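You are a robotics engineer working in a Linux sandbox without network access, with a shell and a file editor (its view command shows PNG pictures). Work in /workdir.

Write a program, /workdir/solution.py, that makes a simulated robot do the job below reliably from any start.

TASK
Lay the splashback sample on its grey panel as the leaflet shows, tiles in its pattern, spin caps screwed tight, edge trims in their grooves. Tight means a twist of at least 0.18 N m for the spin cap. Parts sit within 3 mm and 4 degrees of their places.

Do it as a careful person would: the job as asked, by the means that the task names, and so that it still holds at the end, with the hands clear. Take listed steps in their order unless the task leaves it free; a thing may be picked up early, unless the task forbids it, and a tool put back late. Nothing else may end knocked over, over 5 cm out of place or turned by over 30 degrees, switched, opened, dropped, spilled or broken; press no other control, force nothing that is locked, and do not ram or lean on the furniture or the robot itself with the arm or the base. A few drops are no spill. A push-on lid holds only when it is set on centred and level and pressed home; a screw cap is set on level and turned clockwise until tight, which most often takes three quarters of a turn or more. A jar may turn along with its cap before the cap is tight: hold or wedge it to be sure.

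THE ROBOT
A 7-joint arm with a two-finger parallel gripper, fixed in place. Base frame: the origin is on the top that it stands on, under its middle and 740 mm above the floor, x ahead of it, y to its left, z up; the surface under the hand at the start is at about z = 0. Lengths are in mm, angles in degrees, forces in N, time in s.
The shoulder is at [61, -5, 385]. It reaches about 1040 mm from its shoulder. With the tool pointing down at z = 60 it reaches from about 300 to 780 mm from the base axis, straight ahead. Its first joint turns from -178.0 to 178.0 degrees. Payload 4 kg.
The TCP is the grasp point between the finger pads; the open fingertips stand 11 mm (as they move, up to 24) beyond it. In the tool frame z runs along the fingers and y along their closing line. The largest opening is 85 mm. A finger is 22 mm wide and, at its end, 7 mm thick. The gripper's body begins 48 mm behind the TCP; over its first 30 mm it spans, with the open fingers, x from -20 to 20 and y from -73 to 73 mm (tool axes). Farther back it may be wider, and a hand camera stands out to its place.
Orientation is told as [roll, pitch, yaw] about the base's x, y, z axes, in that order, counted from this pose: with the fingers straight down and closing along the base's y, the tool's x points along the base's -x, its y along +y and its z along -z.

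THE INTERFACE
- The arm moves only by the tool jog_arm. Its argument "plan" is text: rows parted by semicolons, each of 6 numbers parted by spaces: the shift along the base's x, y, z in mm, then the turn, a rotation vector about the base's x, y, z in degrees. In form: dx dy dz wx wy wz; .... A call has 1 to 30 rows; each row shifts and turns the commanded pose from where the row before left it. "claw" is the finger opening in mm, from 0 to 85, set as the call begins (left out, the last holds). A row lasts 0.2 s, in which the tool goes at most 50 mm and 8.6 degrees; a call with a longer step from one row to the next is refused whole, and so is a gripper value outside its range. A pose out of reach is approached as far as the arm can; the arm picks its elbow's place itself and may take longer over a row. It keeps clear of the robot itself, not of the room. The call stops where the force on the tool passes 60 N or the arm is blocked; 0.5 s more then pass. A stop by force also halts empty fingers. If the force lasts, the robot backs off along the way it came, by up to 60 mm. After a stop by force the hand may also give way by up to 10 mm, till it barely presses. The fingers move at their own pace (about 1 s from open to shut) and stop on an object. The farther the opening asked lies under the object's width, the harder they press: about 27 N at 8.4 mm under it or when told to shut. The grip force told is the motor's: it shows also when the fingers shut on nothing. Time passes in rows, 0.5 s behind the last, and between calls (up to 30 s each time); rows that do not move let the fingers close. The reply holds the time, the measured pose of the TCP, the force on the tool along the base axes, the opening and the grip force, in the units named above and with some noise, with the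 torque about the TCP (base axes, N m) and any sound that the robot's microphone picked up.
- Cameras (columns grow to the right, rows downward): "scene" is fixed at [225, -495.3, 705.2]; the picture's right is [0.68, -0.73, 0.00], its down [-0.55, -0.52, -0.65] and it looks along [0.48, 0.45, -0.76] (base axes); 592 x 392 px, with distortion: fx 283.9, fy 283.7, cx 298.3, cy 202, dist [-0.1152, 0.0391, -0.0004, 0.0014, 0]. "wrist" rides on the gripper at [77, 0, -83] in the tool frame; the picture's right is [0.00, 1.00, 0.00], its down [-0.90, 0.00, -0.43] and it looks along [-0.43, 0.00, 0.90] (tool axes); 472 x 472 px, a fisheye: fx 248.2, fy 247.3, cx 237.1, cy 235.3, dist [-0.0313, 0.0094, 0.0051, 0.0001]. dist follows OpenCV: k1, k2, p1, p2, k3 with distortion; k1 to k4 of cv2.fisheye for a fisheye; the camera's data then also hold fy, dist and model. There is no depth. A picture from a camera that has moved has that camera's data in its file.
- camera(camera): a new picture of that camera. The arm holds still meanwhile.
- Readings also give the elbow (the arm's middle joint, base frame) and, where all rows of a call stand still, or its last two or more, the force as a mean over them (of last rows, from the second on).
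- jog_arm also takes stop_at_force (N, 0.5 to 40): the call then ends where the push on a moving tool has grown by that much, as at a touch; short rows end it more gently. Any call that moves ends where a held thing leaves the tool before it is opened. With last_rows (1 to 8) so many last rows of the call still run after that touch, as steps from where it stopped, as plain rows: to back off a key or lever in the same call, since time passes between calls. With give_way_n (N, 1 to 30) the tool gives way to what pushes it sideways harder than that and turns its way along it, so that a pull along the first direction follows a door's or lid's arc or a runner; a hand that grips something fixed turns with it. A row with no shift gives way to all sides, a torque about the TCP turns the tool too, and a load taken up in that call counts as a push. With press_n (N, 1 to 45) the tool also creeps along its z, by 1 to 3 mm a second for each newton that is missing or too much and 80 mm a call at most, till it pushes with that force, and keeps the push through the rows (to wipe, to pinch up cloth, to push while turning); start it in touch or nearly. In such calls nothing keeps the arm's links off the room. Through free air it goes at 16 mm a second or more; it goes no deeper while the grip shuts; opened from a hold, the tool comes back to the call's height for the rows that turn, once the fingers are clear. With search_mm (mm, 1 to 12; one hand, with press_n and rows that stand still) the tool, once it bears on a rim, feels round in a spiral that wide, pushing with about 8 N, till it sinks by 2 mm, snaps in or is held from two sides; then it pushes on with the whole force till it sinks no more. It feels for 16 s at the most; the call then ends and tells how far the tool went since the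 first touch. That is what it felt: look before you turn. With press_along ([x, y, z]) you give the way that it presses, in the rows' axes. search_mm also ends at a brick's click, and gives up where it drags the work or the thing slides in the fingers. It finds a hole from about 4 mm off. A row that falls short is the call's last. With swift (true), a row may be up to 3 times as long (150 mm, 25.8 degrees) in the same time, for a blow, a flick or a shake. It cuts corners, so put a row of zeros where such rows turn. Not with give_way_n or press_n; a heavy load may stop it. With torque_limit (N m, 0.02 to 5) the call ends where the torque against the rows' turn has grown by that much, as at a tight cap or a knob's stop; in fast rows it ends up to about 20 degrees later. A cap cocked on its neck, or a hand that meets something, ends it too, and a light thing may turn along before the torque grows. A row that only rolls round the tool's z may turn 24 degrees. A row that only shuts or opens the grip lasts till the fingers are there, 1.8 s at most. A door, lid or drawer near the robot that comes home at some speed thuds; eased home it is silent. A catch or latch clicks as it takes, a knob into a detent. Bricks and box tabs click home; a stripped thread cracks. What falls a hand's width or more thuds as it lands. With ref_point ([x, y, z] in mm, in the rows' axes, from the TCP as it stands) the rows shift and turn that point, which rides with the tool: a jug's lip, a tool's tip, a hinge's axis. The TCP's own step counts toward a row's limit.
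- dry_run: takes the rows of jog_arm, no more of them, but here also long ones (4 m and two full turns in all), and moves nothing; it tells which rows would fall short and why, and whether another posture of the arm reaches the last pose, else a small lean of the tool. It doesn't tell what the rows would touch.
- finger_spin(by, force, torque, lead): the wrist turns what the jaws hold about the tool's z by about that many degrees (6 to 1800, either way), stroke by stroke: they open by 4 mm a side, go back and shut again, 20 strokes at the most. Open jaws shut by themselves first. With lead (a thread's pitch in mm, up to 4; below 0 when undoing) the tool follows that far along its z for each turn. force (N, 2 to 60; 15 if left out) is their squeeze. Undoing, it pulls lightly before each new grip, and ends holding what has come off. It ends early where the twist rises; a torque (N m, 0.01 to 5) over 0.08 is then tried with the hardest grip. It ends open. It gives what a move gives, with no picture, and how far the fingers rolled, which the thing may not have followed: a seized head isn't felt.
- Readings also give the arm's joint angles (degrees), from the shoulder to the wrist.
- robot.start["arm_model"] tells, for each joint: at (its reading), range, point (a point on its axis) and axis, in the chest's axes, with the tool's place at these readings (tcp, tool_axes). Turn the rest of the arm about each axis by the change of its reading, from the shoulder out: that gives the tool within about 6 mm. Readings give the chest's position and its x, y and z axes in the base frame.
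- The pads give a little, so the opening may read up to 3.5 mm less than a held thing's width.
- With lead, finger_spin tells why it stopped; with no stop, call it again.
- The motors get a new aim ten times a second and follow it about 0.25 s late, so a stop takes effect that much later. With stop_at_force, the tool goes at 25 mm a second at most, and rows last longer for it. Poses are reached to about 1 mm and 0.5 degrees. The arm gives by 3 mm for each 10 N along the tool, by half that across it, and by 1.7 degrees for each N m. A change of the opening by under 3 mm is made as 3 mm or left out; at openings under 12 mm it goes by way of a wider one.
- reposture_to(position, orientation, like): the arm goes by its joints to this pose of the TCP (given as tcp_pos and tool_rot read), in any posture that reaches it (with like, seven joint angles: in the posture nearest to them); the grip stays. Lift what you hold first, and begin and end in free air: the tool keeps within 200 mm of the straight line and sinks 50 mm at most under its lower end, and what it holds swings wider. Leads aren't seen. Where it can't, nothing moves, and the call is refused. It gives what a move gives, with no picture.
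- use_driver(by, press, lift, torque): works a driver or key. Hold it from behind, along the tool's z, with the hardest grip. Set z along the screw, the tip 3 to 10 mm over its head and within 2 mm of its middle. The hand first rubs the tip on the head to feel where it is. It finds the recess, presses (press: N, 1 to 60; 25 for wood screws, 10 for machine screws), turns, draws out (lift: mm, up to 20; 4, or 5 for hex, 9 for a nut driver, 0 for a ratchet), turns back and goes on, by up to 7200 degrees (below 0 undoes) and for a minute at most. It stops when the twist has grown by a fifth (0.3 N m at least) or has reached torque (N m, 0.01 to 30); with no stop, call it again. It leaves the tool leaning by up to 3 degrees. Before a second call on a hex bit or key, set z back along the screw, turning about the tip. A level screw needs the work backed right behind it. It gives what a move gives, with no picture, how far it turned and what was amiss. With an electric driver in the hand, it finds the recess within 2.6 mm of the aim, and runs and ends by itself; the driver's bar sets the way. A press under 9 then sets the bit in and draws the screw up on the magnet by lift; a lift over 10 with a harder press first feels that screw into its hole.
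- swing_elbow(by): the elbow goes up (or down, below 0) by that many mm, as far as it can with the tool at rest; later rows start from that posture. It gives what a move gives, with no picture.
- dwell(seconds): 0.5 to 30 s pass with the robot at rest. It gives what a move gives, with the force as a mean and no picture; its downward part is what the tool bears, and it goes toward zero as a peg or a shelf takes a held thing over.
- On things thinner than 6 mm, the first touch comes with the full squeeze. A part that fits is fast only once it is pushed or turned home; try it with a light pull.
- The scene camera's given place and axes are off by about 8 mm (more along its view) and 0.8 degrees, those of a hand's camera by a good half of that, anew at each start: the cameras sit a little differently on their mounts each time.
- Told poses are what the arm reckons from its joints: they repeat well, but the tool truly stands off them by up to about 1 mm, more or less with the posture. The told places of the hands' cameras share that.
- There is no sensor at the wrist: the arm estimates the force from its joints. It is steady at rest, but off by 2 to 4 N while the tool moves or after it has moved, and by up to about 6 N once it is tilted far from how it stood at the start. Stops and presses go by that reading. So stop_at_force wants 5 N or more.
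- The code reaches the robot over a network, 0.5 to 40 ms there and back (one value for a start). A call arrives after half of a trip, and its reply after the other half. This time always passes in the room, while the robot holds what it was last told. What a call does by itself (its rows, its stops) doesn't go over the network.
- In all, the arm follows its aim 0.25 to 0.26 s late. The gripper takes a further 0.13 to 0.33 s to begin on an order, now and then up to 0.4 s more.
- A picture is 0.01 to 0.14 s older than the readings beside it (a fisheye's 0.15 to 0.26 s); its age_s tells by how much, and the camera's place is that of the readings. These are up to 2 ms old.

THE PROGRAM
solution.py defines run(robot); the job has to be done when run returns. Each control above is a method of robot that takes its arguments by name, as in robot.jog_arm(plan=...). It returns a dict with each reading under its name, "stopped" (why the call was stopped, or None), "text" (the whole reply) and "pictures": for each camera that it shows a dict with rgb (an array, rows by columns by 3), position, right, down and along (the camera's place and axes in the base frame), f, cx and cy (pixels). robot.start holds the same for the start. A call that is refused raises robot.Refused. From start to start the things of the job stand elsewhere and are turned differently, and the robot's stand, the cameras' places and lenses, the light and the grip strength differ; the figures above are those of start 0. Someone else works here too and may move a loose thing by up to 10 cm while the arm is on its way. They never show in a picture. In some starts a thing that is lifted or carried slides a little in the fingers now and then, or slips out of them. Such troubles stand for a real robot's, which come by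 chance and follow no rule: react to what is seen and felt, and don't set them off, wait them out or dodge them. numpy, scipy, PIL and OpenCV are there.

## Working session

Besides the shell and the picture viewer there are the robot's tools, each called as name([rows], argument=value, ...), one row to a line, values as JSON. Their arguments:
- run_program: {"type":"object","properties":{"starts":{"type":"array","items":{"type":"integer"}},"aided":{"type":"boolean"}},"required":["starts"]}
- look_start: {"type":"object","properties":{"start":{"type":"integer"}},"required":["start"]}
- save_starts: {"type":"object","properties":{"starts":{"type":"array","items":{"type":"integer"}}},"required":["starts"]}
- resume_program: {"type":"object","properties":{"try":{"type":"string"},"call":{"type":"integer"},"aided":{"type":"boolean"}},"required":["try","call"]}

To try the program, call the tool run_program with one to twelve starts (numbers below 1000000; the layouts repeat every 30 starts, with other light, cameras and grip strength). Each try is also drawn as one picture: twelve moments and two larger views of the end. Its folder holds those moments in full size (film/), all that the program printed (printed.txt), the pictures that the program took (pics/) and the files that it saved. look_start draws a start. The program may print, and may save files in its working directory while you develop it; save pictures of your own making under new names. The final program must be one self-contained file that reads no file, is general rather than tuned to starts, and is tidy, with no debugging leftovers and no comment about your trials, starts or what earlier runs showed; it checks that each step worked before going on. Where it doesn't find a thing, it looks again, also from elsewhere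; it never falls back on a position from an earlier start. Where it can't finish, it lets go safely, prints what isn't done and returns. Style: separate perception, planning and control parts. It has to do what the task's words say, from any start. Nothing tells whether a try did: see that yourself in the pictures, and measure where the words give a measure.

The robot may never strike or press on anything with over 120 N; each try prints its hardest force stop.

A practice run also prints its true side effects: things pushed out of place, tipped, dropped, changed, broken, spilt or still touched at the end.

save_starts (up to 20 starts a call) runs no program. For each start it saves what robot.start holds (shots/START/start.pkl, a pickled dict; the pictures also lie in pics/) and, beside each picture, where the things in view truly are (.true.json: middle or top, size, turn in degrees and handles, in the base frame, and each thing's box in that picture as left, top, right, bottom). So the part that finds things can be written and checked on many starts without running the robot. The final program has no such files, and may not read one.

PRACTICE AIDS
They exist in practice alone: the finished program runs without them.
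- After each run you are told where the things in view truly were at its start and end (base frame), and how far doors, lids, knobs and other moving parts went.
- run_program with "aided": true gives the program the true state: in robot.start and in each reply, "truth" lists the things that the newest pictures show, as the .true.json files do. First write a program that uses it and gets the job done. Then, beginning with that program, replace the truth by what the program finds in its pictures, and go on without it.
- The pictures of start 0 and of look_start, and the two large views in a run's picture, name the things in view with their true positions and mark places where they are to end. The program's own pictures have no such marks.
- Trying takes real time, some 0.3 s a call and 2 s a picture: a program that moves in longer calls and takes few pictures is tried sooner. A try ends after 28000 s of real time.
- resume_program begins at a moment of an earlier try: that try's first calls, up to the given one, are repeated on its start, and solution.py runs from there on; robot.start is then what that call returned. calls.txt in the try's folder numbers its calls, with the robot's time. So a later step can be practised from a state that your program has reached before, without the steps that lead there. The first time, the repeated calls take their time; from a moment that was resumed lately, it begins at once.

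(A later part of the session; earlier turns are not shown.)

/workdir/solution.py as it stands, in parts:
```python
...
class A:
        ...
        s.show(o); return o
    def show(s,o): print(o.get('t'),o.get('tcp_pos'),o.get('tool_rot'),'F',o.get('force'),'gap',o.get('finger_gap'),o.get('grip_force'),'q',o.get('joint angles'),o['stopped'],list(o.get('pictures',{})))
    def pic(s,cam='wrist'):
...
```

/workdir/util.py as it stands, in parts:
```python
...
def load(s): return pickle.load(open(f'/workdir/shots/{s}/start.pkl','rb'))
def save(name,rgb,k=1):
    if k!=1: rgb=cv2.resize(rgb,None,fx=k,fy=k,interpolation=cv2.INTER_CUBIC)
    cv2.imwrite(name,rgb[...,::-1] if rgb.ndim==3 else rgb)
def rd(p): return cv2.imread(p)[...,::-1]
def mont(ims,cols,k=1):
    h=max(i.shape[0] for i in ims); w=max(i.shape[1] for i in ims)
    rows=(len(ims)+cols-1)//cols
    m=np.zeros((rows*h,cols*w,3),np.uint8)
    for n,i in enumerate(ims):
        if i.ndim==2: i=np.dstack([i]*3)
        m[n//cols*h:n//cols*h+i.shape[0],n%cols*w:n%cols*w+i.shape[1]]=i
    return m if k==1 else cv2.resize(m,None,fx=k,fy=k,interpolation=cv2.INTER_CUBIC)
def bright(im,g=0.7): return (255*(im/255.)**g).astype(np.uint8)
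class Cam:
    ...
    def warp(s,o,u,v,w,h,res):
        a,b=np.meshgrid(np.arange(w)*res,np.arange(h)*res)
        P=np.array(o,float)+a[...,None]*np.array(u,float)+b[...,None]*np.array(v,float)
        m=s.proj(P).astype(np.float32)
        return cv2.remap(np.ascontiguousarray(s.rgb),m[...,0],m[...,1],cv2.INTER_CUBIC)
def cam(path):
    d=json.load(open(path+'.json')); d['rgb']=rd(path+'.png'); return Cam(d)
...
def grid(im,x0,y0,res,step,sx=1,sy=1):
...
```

View /workdir/v/a.png

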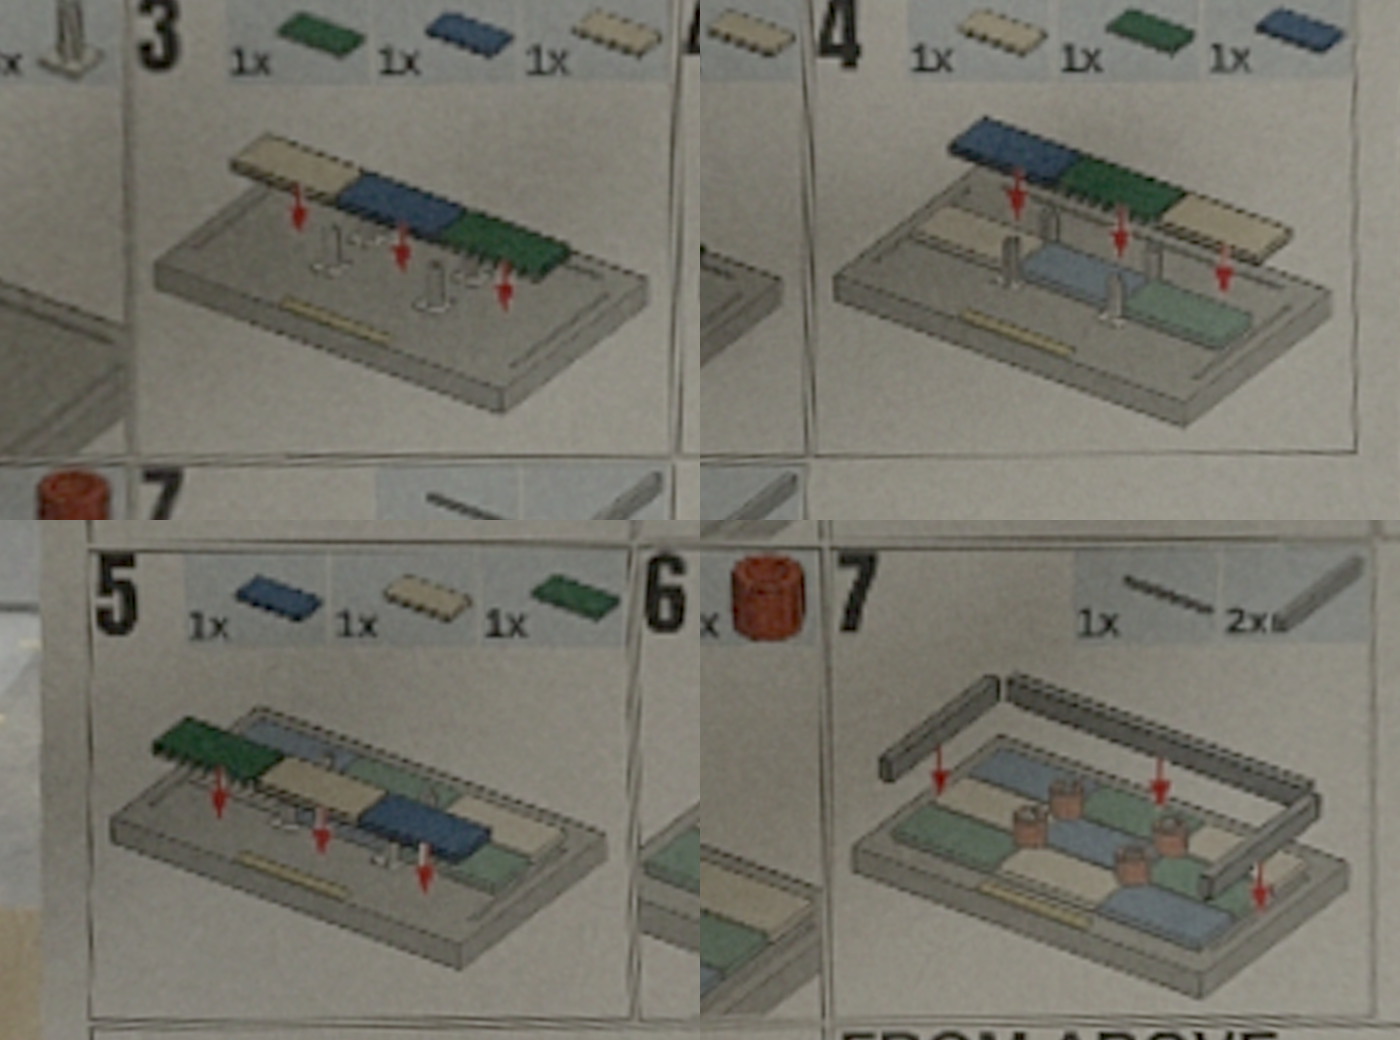

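```bash
cd /workdir; python3 -c "
from util import *
ims=[bright(rd(f'runs/005_start0/pics/{n:03d}_scene.png')[40:340,150:450],0.55) for n in [13,15]]
a=mont(ims,2,2.4)
ims=[bright(rd(f'runs/005_start0/pics/{n:03d}_wrist.png')[::-1,::-1])[100:400,86:386] for n in [31,34]]
b=mont(ims,2,2.4)
save('v/a.png',np.vstack([a,b]))
"
```

```text
(no output)
```

View /workdir/v/a.png

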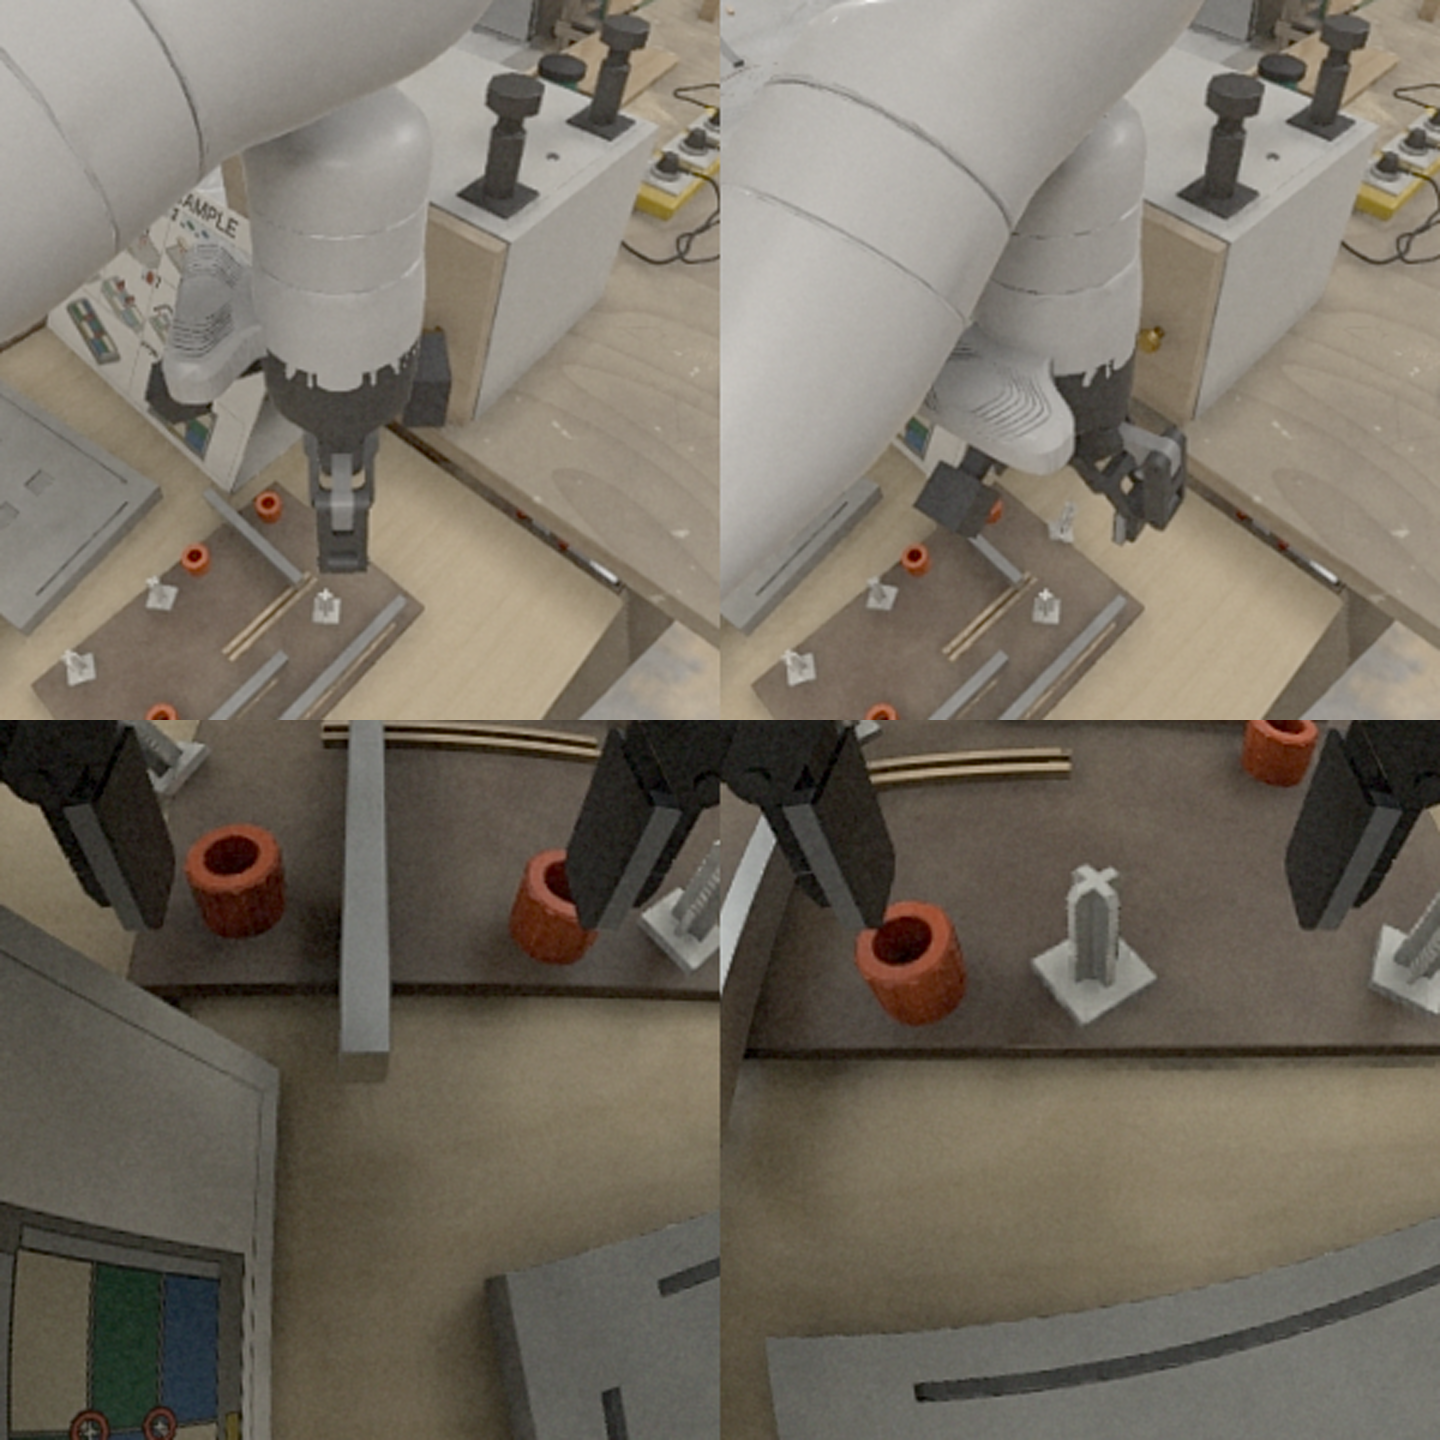

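```bash
cd /workdir; pip list 2>/dev/null | head -30; python3 -c "
from util import *
ims=[]
for s in (1,3,2,9,24,20):
    C=cam(f'shots/{s}/pics/000_scene')
    ims.append(grid(bright(C.warp([-220,240,100],[1,0,0],[0,-1,0],420,440,1.0),0.5),-220,240,1,50,1,-1))
save('v/a.png',mont(ims,3))
c=cam('runs/004_start0/pics/018_wrist')
a=np.radians(-80);u=np.array([np.cos(a),np.sin(a),0]);v=np.array([-np.sin(a),np.cos(a),0])
o=np.array([261,118,24])-185*u+115*v
im=c.warp(o,u,-v,1480,920,0.25)
save('v/b.png',grid(bright(im,0.8),-185,115,0.25,20,1,-1))
"
```

```text
(no output)
```

View /workdir/v/a.png

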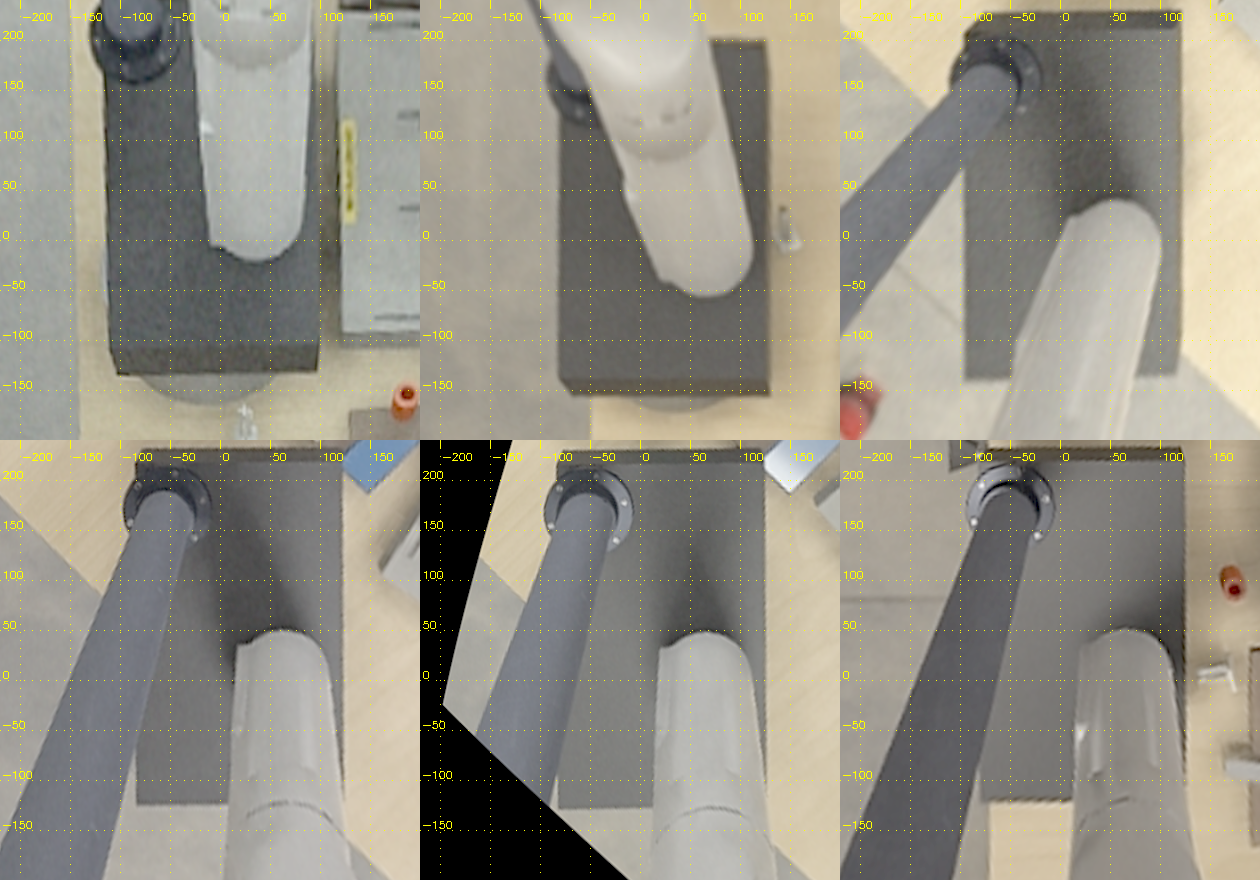

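View /workdir/v/b.png

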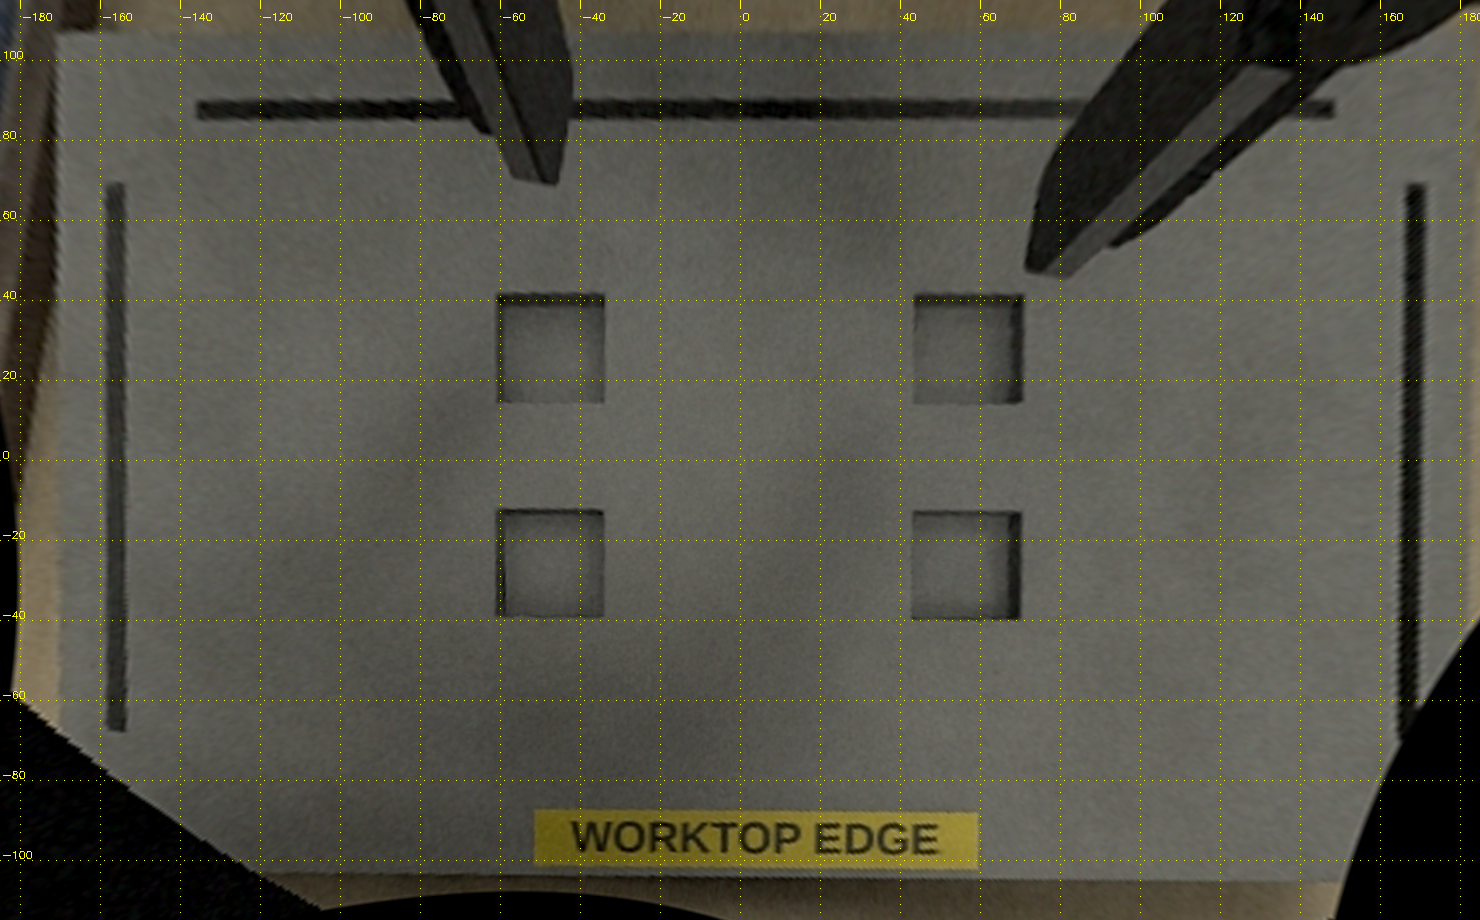

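```bash
cd /workdir; python3 -c "
from util import *
ims=[]
for s,a in ((0,0),(3,0),(18,45),(26,45),(23,-45),(21,0)):
    C=cam(f'shots/{s}/pics/000_scene'); a=np.radians(a);u=np.array([np.cos(a),np.sin(a),0]);v=np.array([-np.sin(a),np.cos(a),0])
    ims.append(grid(bright(C.warp(-200*u+850*v,u,-v,480,660,2.5),0.8),-200,850,2.5,100,1,-1))
save('v/a.png',mont(ims,3))
from scipy.spatial.transform import Rotation as Rot
for s in range(4):
    d=load(s); w=d['pictures']['wrist']; R=Rot.from_euler('xyz',d['tool_rot'],degrees=True).as_matrix()@np.diag([-1,1,-1])
    print(R.T@(w['position']-d['tcp_pos']),R.T@w['along'],w['dist'],w['cx'],w['cy'],w['age_s'])
def fk(m,q):
    T=np.eye(4)
    for a,p,q0,qq in zip(m['axis'],m['point'],m['at'],q):
        R=Rot.from_rotvec(np.array(a)/np.linalg.norm(a)*np.radians(qq-q0)).as_matrix(); M=np.eye(4);M[:3,:3]=R;M[:3,3]=p-R@p;T=T@M
    return T[:3,:3]@m['tcp']+T[:3,3]+[0,0,385],T[:3,:3]@np.array(m['tool_axes']).T
for s in range(3):
    m=load(s)['arm_model']
    print(fk(m,[-91.2, 87.0, -87.4, 113.2, 87.9, 86.5, 158.5])[0],fk(m,[63.3, 24.0, 29.8, 136.7, 55.5, 3.6, 86.9])[0],np.round(fk(m,[0]*7)[0],1),np.round(fk(m,[0]*7)[1],3).tolist())
T=np.eye(4)
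for a,p,q0 in zip(m['axis'],m['point'],m['at']):
    print(np.round(T[:3,:3]@a,3),np.round(T[:3,:3]@p+T[:3,3],1))
    R=Rot.from_rotvec(np.array(a)/np.linalg.norm(a)*np.radians(-q0)).as_matrix(); M=np.eye(4);M[:3,:3]=R;M[:3,3]=p-R@p;T=T@M
"
```

```text
[ 7.73002313e+01 -6.50858127e-02 -8.31000000e+01] [-0.43080266  0.00114811  0.9025    ] [-0.0313  0.0094  0.0051  0.0001] 237.1 235.3 0.179
[ 77.2   0.1 -83.1] [-0.4303  0.      0.9026] [-0.0313  0.0094  0.0051  0.0001] 237.1 235.3 0.213
[ 76.49970895  -0.08900392 -82.80028145] [-4.31796375e-01  8.79340276e-04  9.02002909e-01] [-0.0313  0.0094  0.0051  0.0001] 237.1 235.3 0.218
[ 77.2   0.1 -83.2] [-4.298e-01  4.000e-04  9.029e-01] [-0.0313  0.0094  0.0051  0.0001] 237.1 235.3 0.176
[ 330.04905301 -300.28601378   90.75514012] [400.30976613 180.73565739 200.66031499] [6.0100e+01 1.3000e+00 1.4297e+03] [[-1.0, 0.0, -0.0], [-0.0, -1.0, 0.0], [-0.0, 0.0, 1.0]]
[ 329.91248472 -300.26139123   90.68424405] [400.17684622 180.74768919 200.53555887] [6.0000e+01 1.4000e+00 1.4297e+03] [[-1.0, -0.0, 0.0], [0.0, -1.0, -0.0], [0.0, -0.0, 1.0]]
[ 329.95071755 -300.23628368   90.63182615] [400.23772147 180.85894294 200.6632647 ] [6.0000e+01 1.3000e+00 1.4297e+03] [[-1.0, 0.0, 0.0], [-0.0, -1.0, -0.0], [0.0, -0.0, 1.0]]
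[0. 0. 1.] [  60.     0.  -128.3]
[-0.  1.  0.] [60.  -5.4  0. ]
[-0. -0. -1.] [ 60.  -11.8 210.4]
[-0.  1. -0.] [ 60.   -5.4 420.8]
[-0.  0. -1.] [ 60.    1.  629.2]
[-0.  1.  0.] [ 60.1   1.1 735.2]
[-0.  0. -1.] [ 60.    1.3 902.6]
```

View /workdir/v/a.png

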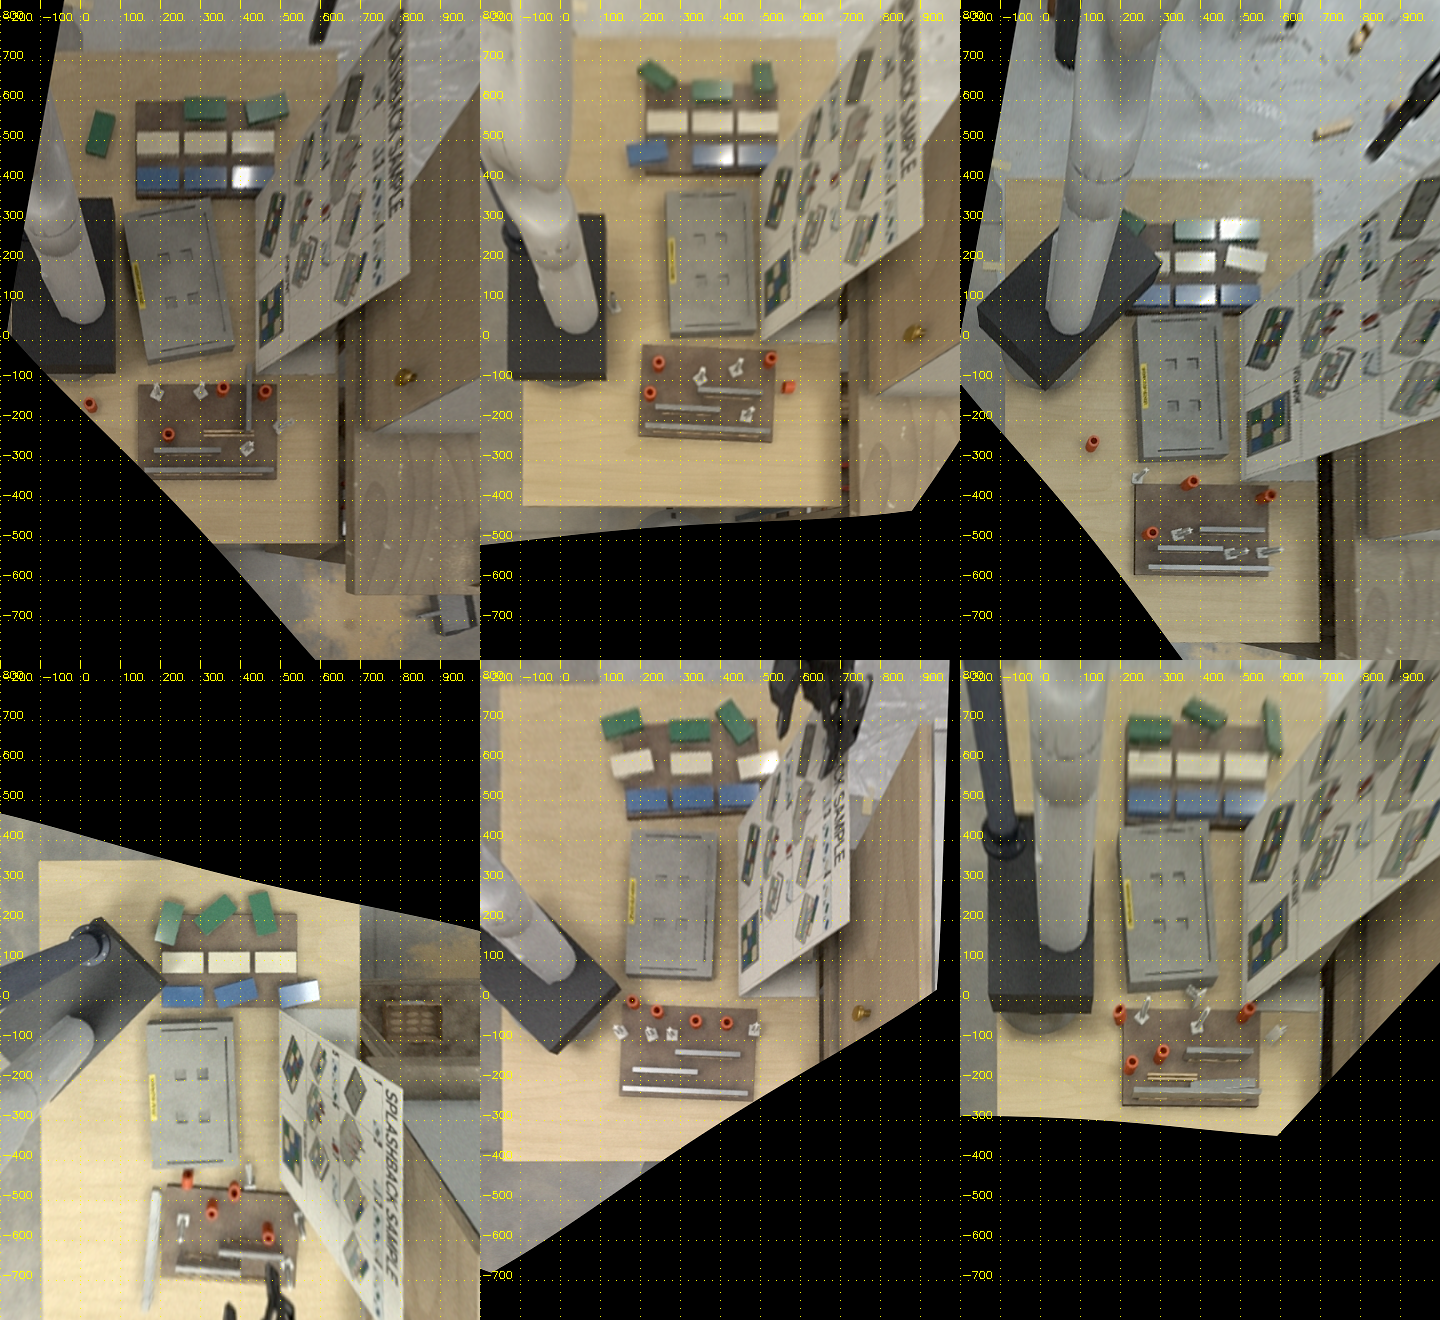

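```bash
cd /workdir; mkdir -p src
cat > src/a_head.py <<'E'
"""Lay the splashback sample: posts, three rows of tiles, spin caps, edge trims.

Lengths are in mm, angles in degrees, poses are 4 x 4 matrices in the base frame.
The file has five parts: geometry, perception, planning, control and the job itself.
"""
import itertools

import cv2
import numpy as np
from scipy import ndimage
from scipy.spatial.transform import Rotation

# ======================================================================== geometry

X, Y, Z = np.eye(3)
TOOL_DOWN = np.diag([-1.0, 1.0, -1.0])


def unit(v):
    v = np.asarray(v, float)
    return v / (np.linalg.norm(v, axis=-1, keepdims=True) + 1e-12)


def turn(axis, degrees=1.0):
    """Rotation matrix for the rotation vector axis * degrees."""
    return Rotation.from_rotvec(np.asarray(axis, float) * degrees, degrees=True).as_matrix()


def turn_vector(R):
    return Rotation.from_matrix(R).as_rotvec(degrees=True)


def pose(p=(0, 0, 0), R=np.eye(3)):
    T = np.eye(4)
    T[:3, :3], T[:3, 3] = R, p
    return T


def flat_pose(x, y, z, yaw):
    return pose((x, y, z), turn(Z, yaw))


def inverse(T):
    return pose(-T[:3, :3].T @ T[:3, 3], T[:3, :3].T)


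def apply(T, points):
    return np.asarray(points, float) @ T[:3, :3].T + T[:3, 3]


def shifted(T, d):
    """The pose moved along the base axes."""
    return pose(T[:3, 3] + d, T[:3, :3])


def yaw_of(T):
    return np.degrees(np.arctan2(T[1, 0], T[0, 0]))


def tilt_of(T):
    return np.degrees(np.arccos(np.clip(T[2, 2], -1, 1)))


def difference(A, B):
    """Shift and rotation vector, in base axes, that take pose A to pose B."""
    return np.r_[B[:3, 3] - A[:3, 3], turn_vector(B[:3, :3] @ A[:3, :3].T)]


def apart(A, B):
    """Distance and angle between two poses."""
    d = difference(A, B)
    return np.linalg.norm(d[:3]), np.linalg.norm(d[3:])


def pointing_down(p, yaw):
    return pose(p, turn(Z, yaw) @ TOOL_DOWN)


def fingertip(gap):
    """How far the fingertips stand beyond the TCP; they swing forward as they shut."""
    return np.sqrt(57.15 ** 2 - (gap / 2 - 5.3) ** 2) - 32.4

E
cat > src/k_kin.py <<'E'

class Kinematics:
    """Joint angles for tool poses, one answer for each place of the elbow and flip of the wrist."""
    SWIVELS = np.array([0, 15, -15, 30, -30, 45, -45, 60, -60, 75, -75], float)

    def __init__(self, start):
        model, chest = start["arm_model"], np.array(start["chest position"])
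        self.axes, self.points = unit(model["axis"]), np.array(model["point"]) + chest
        self.at, self.limits = np.array(model["at"]), np.array(model["range"])
        self.tool = pose(np.array(model["tcp"]) + chest, np.array(model["tool_axes"]).T)
        tool, joints = self.forward(np.zeros((1, 7)))
        self.shoulder = np.r_[joints[0, 0, :2], joints[0, 1, 2]]
        self.upper, self.fore, self.hand = np.diff(np.r_[joints[0, [1, 3, 5], 2], tool[0, 2, 3]])

    def forward(self, q):
        """Tool poses and a point on each joint for the rows of joint angles q."""
        R, p, joints = np.tile(np.eye(3), (len(q), 1, 1)), np.zeros((len(q), 3)), []
        for axis, point, change in zip(self.axes, self.points, (q - self.at).T):
            joints.append(R @ point + p)
            R = R @ Rotation.from_rotvec(np.outer(change, axis), degrees=True).as_matrix()
            p = joints[-1] - R @ point
        T = np.tile(np.eye(4), (len(q), 1, 1))
        T[:, :3, :3], T[:, :3, 3] = R @ self.tool[:3, :3], R @ self.tool[:3, 3] + p
        return T, np.stack(joints, 1)

    def _solve(self, wrist, R, swivel, flip):
        reach = np.linalg.norm(wrist - self.shoulder, axis=1)
        line = unit(wrist - self.shoulder)
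        side = unit(np.cross(Z, line))
        rise = np.arccos(np.clip((self.upper ** 2 + reach ** 2 - self.fore ** 2) / (2 * self.upper * reach), -1, 1))
        out = np.cos(swivel)[:, None] * np.cross(line, side) + np.sin(swivel)[:, None] * side
        upper = np.cos(rise)[:, None] * line + np.sin(rise)[:, None] * out
        fore = unit(line * reach[:, None] - upper * self.upper)
        ahead = np.where(np.sum(upper[:, :2] * line[:, :2], 1) < 0, -1, 1)
        q1, q2 = np.arctan2(ahead * upper[:, 1], ahead * upper[:, 0]), ahead * np.arccos(upper[:, 2])
        arm = Rotation.from_euler("ZY", np.c_[q1, q2])
        local = arm.inv().apply(fore)
        q3, q4 = np.arctan2(local[:, 1], local[:, 0]), np.arccos(np.clip(local[:, 2], -1, 1))
        W = (arm * Rotation.from_euler("ZY", np.c_[q3, q4])).inv().as_matrix() @ R @ turn(Z, 180)
        q5, q6 = np.arctan2(flip * W[:, 1, 2], flip * W[:, 0, 2]), flip * np.arccos(np.clip(W[:, 2, 2], -1, 1))
        q7 = np.arctan2(flip * W[:, 2, 1], -flip * W[:, 2, 0])
        return np.degrees(np.c_[q1, q2, -q3, q4, -q5, q6, -q7])

    def postures(self, tools):
        """Joint angles (poses, choices, 7) and the strain of each, which is infinite where out of reach."""
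        tools, choices = np.reshape(tools, (-1, 4, 4)), 2 * len(self.SWIVELS)
        T = np.repeat(tools, choices, 0)
        swivel = np.tile(np.radians(self.SWIVELS), 2 * len(tools))
        flip = np.tile(np.repeat([1, -1], len(self.SWIVELS)), len(tools))
        wrist = T[:, :3, 3] - self.hand * T[:, :3, 2]
        q = self._solve(wrist, T[:, :3, :3], swivel, flip)
        q = self._solve(2 * wrist - self.forward(q)[1][:, 5], T[:, :3, :3], swivel, flip)
        room = np.minimum(q - self.limits[:, 0], self.limits[:, 1] - q)
        strain = np.sum(np.clip(1 - room / [30, 20, 30, 6, 35, 20, 35], 0, None) ** 2, 1) * 4
        strain += 4 * np.clip(1 - np.abs(q[:, 5]) / 30, 0, None) ** 2 + 2 * np.clip(1 - np.abs(q[:, 1]) / 15, 0, None)
        strain += 0.3 * swivel ** 2 + 0.5 * (flip < 0) + np.clip(1 - q[:, 3] / 25, 0, None) * 3
        strain[np.any(room < [5, 5, 5, 1, 8, 4, 8], 1) | (q[:, 3] < 10)] = np.inf
        return q.reshape(-1, choices, 7), strain.reshape(-1, choices)

E
cat > src/x_exp.py <<'E'
import pickle, time
class A:
    def __init__(s,robot):
        s.r=robot; s.last=robot.start; s.log=[]; s.kin=Kinematics(robot.start)
    @property
    def T(s): return pose(s.last['tcp_pos'],Rotation.from_euler('xyz',s.last['tool_rot'],degrees=True).as_matrix()@TOOL_DOWN)
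    def call(s,name,**k):
        o=getattr(s.r,name)(**k)
        if 'tcp_pos' in o: s.last=o
        return o
    def jog(s,rows,**k):
        o=s.call('jog_arm',plan=';'.join(' '.join('%.3f'%v for v in r) for r in rows),**k); s.show(o); return o
    def move(s,T,step=40,**k):
        d=difference(s.T,T); n=int(max(1,np.ceil(np.linalg.norm(d[:3])/step),np.ceil(np.linalg.norm(d[3:])/8)))
        return s.jog([d/n]*n,**k)
    def rep(s,T):
        q,c=s.kin.postures(T); c=c[0]+np.abs(q[0]-s.last['joint angles']).sum(1)/300; i=np.argmin(c)
        rpy=Rotation.from_matrix(T[:3,:3]@TOOL_DOWN).as_euler('xyz',degrees=True)
        print('rep',np.round(T[:3,3],1),np.round(rpy,1),np.round(q[0,i]),round(c[i],2))
        o=s.call('reposture_to',position=[float(v) for v in T[:3,3]],orientation=[float(v) for v in rpy],like=[float(v) for v in q[0,i]]); s.show(o); return o
    def show(s,o): print(o.get('t'),o.get('tcp_pos'),o.get('tool_rot'),'F',o.get('force'),'gap',o.get('finger_gap'),o.get('grip_force'),'q',np.round(o.get('joint angles')).astype(int),o['stopped'])
    def pic(s,cam='wrist',tag=''):
        o=s.call('camera',camera=cam)
        s.log.append(dict(pic=o['pictures'][cam],state=s.last,tag=tag,truth=o.get('truth'))); return o
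    def dump(s): pickle.dump(s.log,open('log.pkl','wb'))
E
cat src/a_head.py src/k_kin.py src/x_exp.py > solution.py; cat >> solution.py <<'E'
def run(robot):
    a=A(robot); t0=time.time()
    p=[t for t in robot.start['truth'] if 'panel' in t['name']][0]; P=flat_pose(*p['centre'][:2],24,p['yaw'])
    a.move(shifted(a.T,[0,0,380-a.T[2,3]]))
    for az in (-30,15,60):
        o=a.rep(pointing_down(np.array([60,0,370])+turn(Z,az)@[280,0,0],az+180)); a.show(a.call('dwell',seconds=0.5)); a.pic(tag='high')
    print(o['text'])
    c=apply(P,[0,0,0])
    a.rep(pointing_down(c+[0,0,200],p['yaw']+270))
    for dy in (0,90,-90,150,-150):
        a.rep(pointing_down(c+[0,0,100],p['yaw']+270+dy)); a.show(a.call('dwell',seconds=0.5)); a.pic(tag='cal')
    T=pointing_down(c+[0,0,80],p['yaw']+270)
    a.rep(T)
    for d in (0.1,0.2,0.3,0.5,1,-0.1,-0.2,-0.3,-0.5,-1): print(d,end=' '); a.jog([[d,0,0,0,0,0]])
    for i in range(3): a.move(T)
    for g in (60,40,20,0):
        a.jog([[0]*6],claw=g); a.pic(tag='fing')
    for g in (10,50,85):
        a.jog([[0]*6],claw=g)
        a.move(shifted(T,[0,0,-50]))
        o=a.jog([[0,0,-1,0,0,0]]*25,stop_at_force=6); print(fingertip(g))
        a.show(a.call('dwell',seconds=0.5))
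        for i in range(2): a.jog([[0,0,-1,0,0,0],[0]*6,[0]*6])
        a.jog([[0]*6]*3)
        a.jog([[0,0,1,0,0,0],[0]*6,[0]*6])
        a.move(T)
    print(o['text'])
    a.dump(); print(time.time()-t0)
E
```

```text
(no output)
```

run_program(starts=[5], aided=true)

```text
start 5: the program crashed; ended at 10 s after 5 calls; force stops 0; side effects: none; picture: runs/006_start5/film.png
truly, at the start (base frame, mm): cement backer panel middle [368.0, 175.0, 12.0], turned -89.0 degrees; green splashback tile middle [110.0, 576.0, 5.0], turned -59.0 degrees; cream splashback tile middle [271.0, 497.0, 14.0], turned 1.0 degrees; blue splashback tile middle [272.0, 414.0, 14.0], turned 1.0 degrees; cream splashback tile middle [384.0, 498.0, 14.0], turned 1.0 degrees; blue splashback tile middle [385.0, 415.0, 14.0], turned 1.0 degrees; green splashback tile middle [316.0, 591.0, 14.0], turned -78.0 degrees; blue splashback tile middle [498.0, 417.0, 14.0], turned 1.0 degrees; green splashback tile middle [496.0, 583.0, 14.0], turned 1.0 degrees; cream splashback tile middle [497.0, 500.0, 14.0], turned 1.0 degrees; spacer post middle [191.0, 35.0, 22.0], turned -104.0 degrees; spacer post middle [404.0, -219.0, 31.0], turned -149.0 degrees; spacer post middle [353.0, -128.0, 31.0], turned -145.0 degrees; spacer post middle [364.0, -61.0, 31.0], turned -140.0 degrees; short edge trim middle [539.0, -150.0, 12.0], turned 89.0 degrees; short edge trim middle [411.0, -175.0, 23.0], turned 1.0 degrees
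truly, at the end (base frame, mm): cement backer panel middle [368.0, 175.0, 12.0], turned -89.0 degrees; green splashback tile middle [110.0, 576.0, 5.0], turned -59.0 degrees; cream splashback tile middle [271.0, 497.0, 14.0], turned 1.0 degrees; blue splashback tile middle [272.0, 414.0, 14.0], turned 1.0 degrees; cream splashback tile middle [384.0, 498.0, 14.0], turned 1.0 degrees; blue splashback tile middle [385.0, 415.0, 14.0], turned 1.0 degrees; green splashback tile middle [316.0, 591.0, 14.0], turned -78.0 degrees; blue splashback tile middle [498.0, 417.0, 14.0], turned 1.0 degrees; green splashback tile middle [496.0, 583.0, 14.0], turned 1.0 degrees; cream splashback tile middle [497.0, 500.0, 14.0], turned 1.0 degrees; spacer post middle [191.0, 35.0, 22.0], turned -104.0 degrees; spacer post middle [404.0, -219.0, 31.0], turned -149.0 degrees; spacer post middle [353.0, -128.0, 31.0], turned -145.0 degrees; spacer post middle [364.0, -61.0, 31.0], turned -140.0 degrees; short edge trim middle [539.0, -150.0, 12.0], turned 89.0 degrees; short edge trim middle [411.0, -175.0, 23.0], turned 1.0 degrees
1.5 [499.0, 215.1, 380.4] [0.0, 0.0, 0.0] F [0.7, -0.9, -0.3] gap 85.2 0.1 q [  7  29 -32  77  16  78 141] None
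rep [ 302.5 -140.   370. ] [  0.   0. 150.] [ 57.  21. 111. 116. -20.  73.  32.] 1.39
8.5 [302.7, -139.6, 369.6] [0.1, 0.1, 150.0] F [2.9, 0.3, 0.7] gap 85.2 0.1 q [ 57  21 111 116 -20  72  32] None
9.5 [302.8, -139.6, 369.7] [0.1, 0.1, 150.1] F [2.8, 0.3, 0.7] gap 85.2 0.1 q [ 57  21 111 116 -20  72  32] None
rep [330.5  72.5 370. ] [   0.    0. -165.] [102.  21. 111. 116. -20.  73.  32.] 0.23
Traceback (most recent call last):
  File "solution.py", line 172, in run
    o=a.rep(pointing_down(np.array([60,0,370])+turn(Z,az)@[280,0,0],az+180)); a.show(a.call('dwell',seconds=0.5)); a.pic(tag='high')
  File "solution.py", line 161, in rep
    o=s.call('reposture_to',position=[float(v) for v in T[:3,3]],orientation=[float(v) for v in rpy],like=[float(v) for v in q[0,i]]); s.show(o); return o
  File "solution.py", line 149, in call
    o=getattr(s.r,name)(**k)
Refused: it found no way there; nothing moved
```

```bash
cd /workdir; cut -c1-190 runs/*_start5/printed.txt | grep -v '^chest\|^elbow\|^torque'
```

```text
1.5 [499.0, 215.1, 380.4] [0.0, 0.0, 0.0] F [0.7, -0.9, -0.3] gap 85.2 0.1 q [  7  29 -32  77  16  78 141] None
rep [ 302.5 -140.   370. ] [  0.   0. 150.] [ 57.  21. 111. 116. -20.  73.  32.] 1.39
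8.5 [302.7, -139.6, 369.6] [0.1, 0.1, 150.0] F [2.9, 0.3, 0.7] gap 85.2 0.1 q [ 57  21 111 116 -20  72  32] None
9.5 [302.8, -139.6, 369.7] [0.1, 0.1, 150.1] F [2.8, 0.3, 0.7] gap 85.2 0.1 q [ 57  21 111 116 -20  72  32] None
rep [330.5  72.5 370. ] [   0.    0. -165.] [102.  21. 111. 116. -20.  73.  32.] 0.23
Traceback (most recent call last):
  File "solution.py", line 172, in run
    o=a.rep(pointing_down(np.array([60,0,370])+turn(Z,az)@[280,0,0],az+180)); a.show(a.call('dwell',seconds=0.5)); a.pic(tag='high')
  File "solution.py", line 161, in rep
    o=s.call('reposture_to',position=[float(v) for v in T[:3,3]],orientation=[float(v) for v in rpy],like=[float(v) for v in q[0,i]]); s.show(o); return o
  File "solution.py", line 149, in call
    o=getattr(s.r,name)(**k)
Refused: it found no way there; nothing moved
```

```bash
cd /workdir; python3 - <<'E'
s=open('src/k_kin.py').read()
s=s.replace("""        return q.reshape(-1, choices, 7)""","""        mast = np.linalg.norm(self.links(q)[..., :2] - self.MAST, axis=2).min(1)
        strain += np.where(mast < 110, np.inf, 2 * np.clip((170 - mast) / 60, 0, None) ** 2)
        return q.reshape(-1, choices, 7)""")
s=s.replace("""    def _solve""","""    def links(self, q):
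        \"\"\"Points along the middle of the arm, from above the shoulder to the flange.\"\"\"
        joints = self.forward(q)[1][:, [1, 3, 5, 6]]
        share = np.array([0.25, 0.5, 0.75, 1])[:, None]
        return (joints[:, :-1, None] * (1 - share) + joints[:, 1:, None] * share).reshape(len(q), -1, 3)[:, 1:]

    def _solve""")
s=s.replace("-75], float)\n","-75], float)\n    MAST = np.array([-55.0, 172.0])        # the upright pole on the robot's own foot plate\n")
open('src/k_kin.py','w').write(s)
r=open('solution.py').read(); r=r[r.index('def run(robot)'):]
open('solution.py','w').write(''.join(open('src/'+f).read() for f in ('a_head.py','k_kin.py','x_exp.py'))+r)
E
```

```text
(no output)
```

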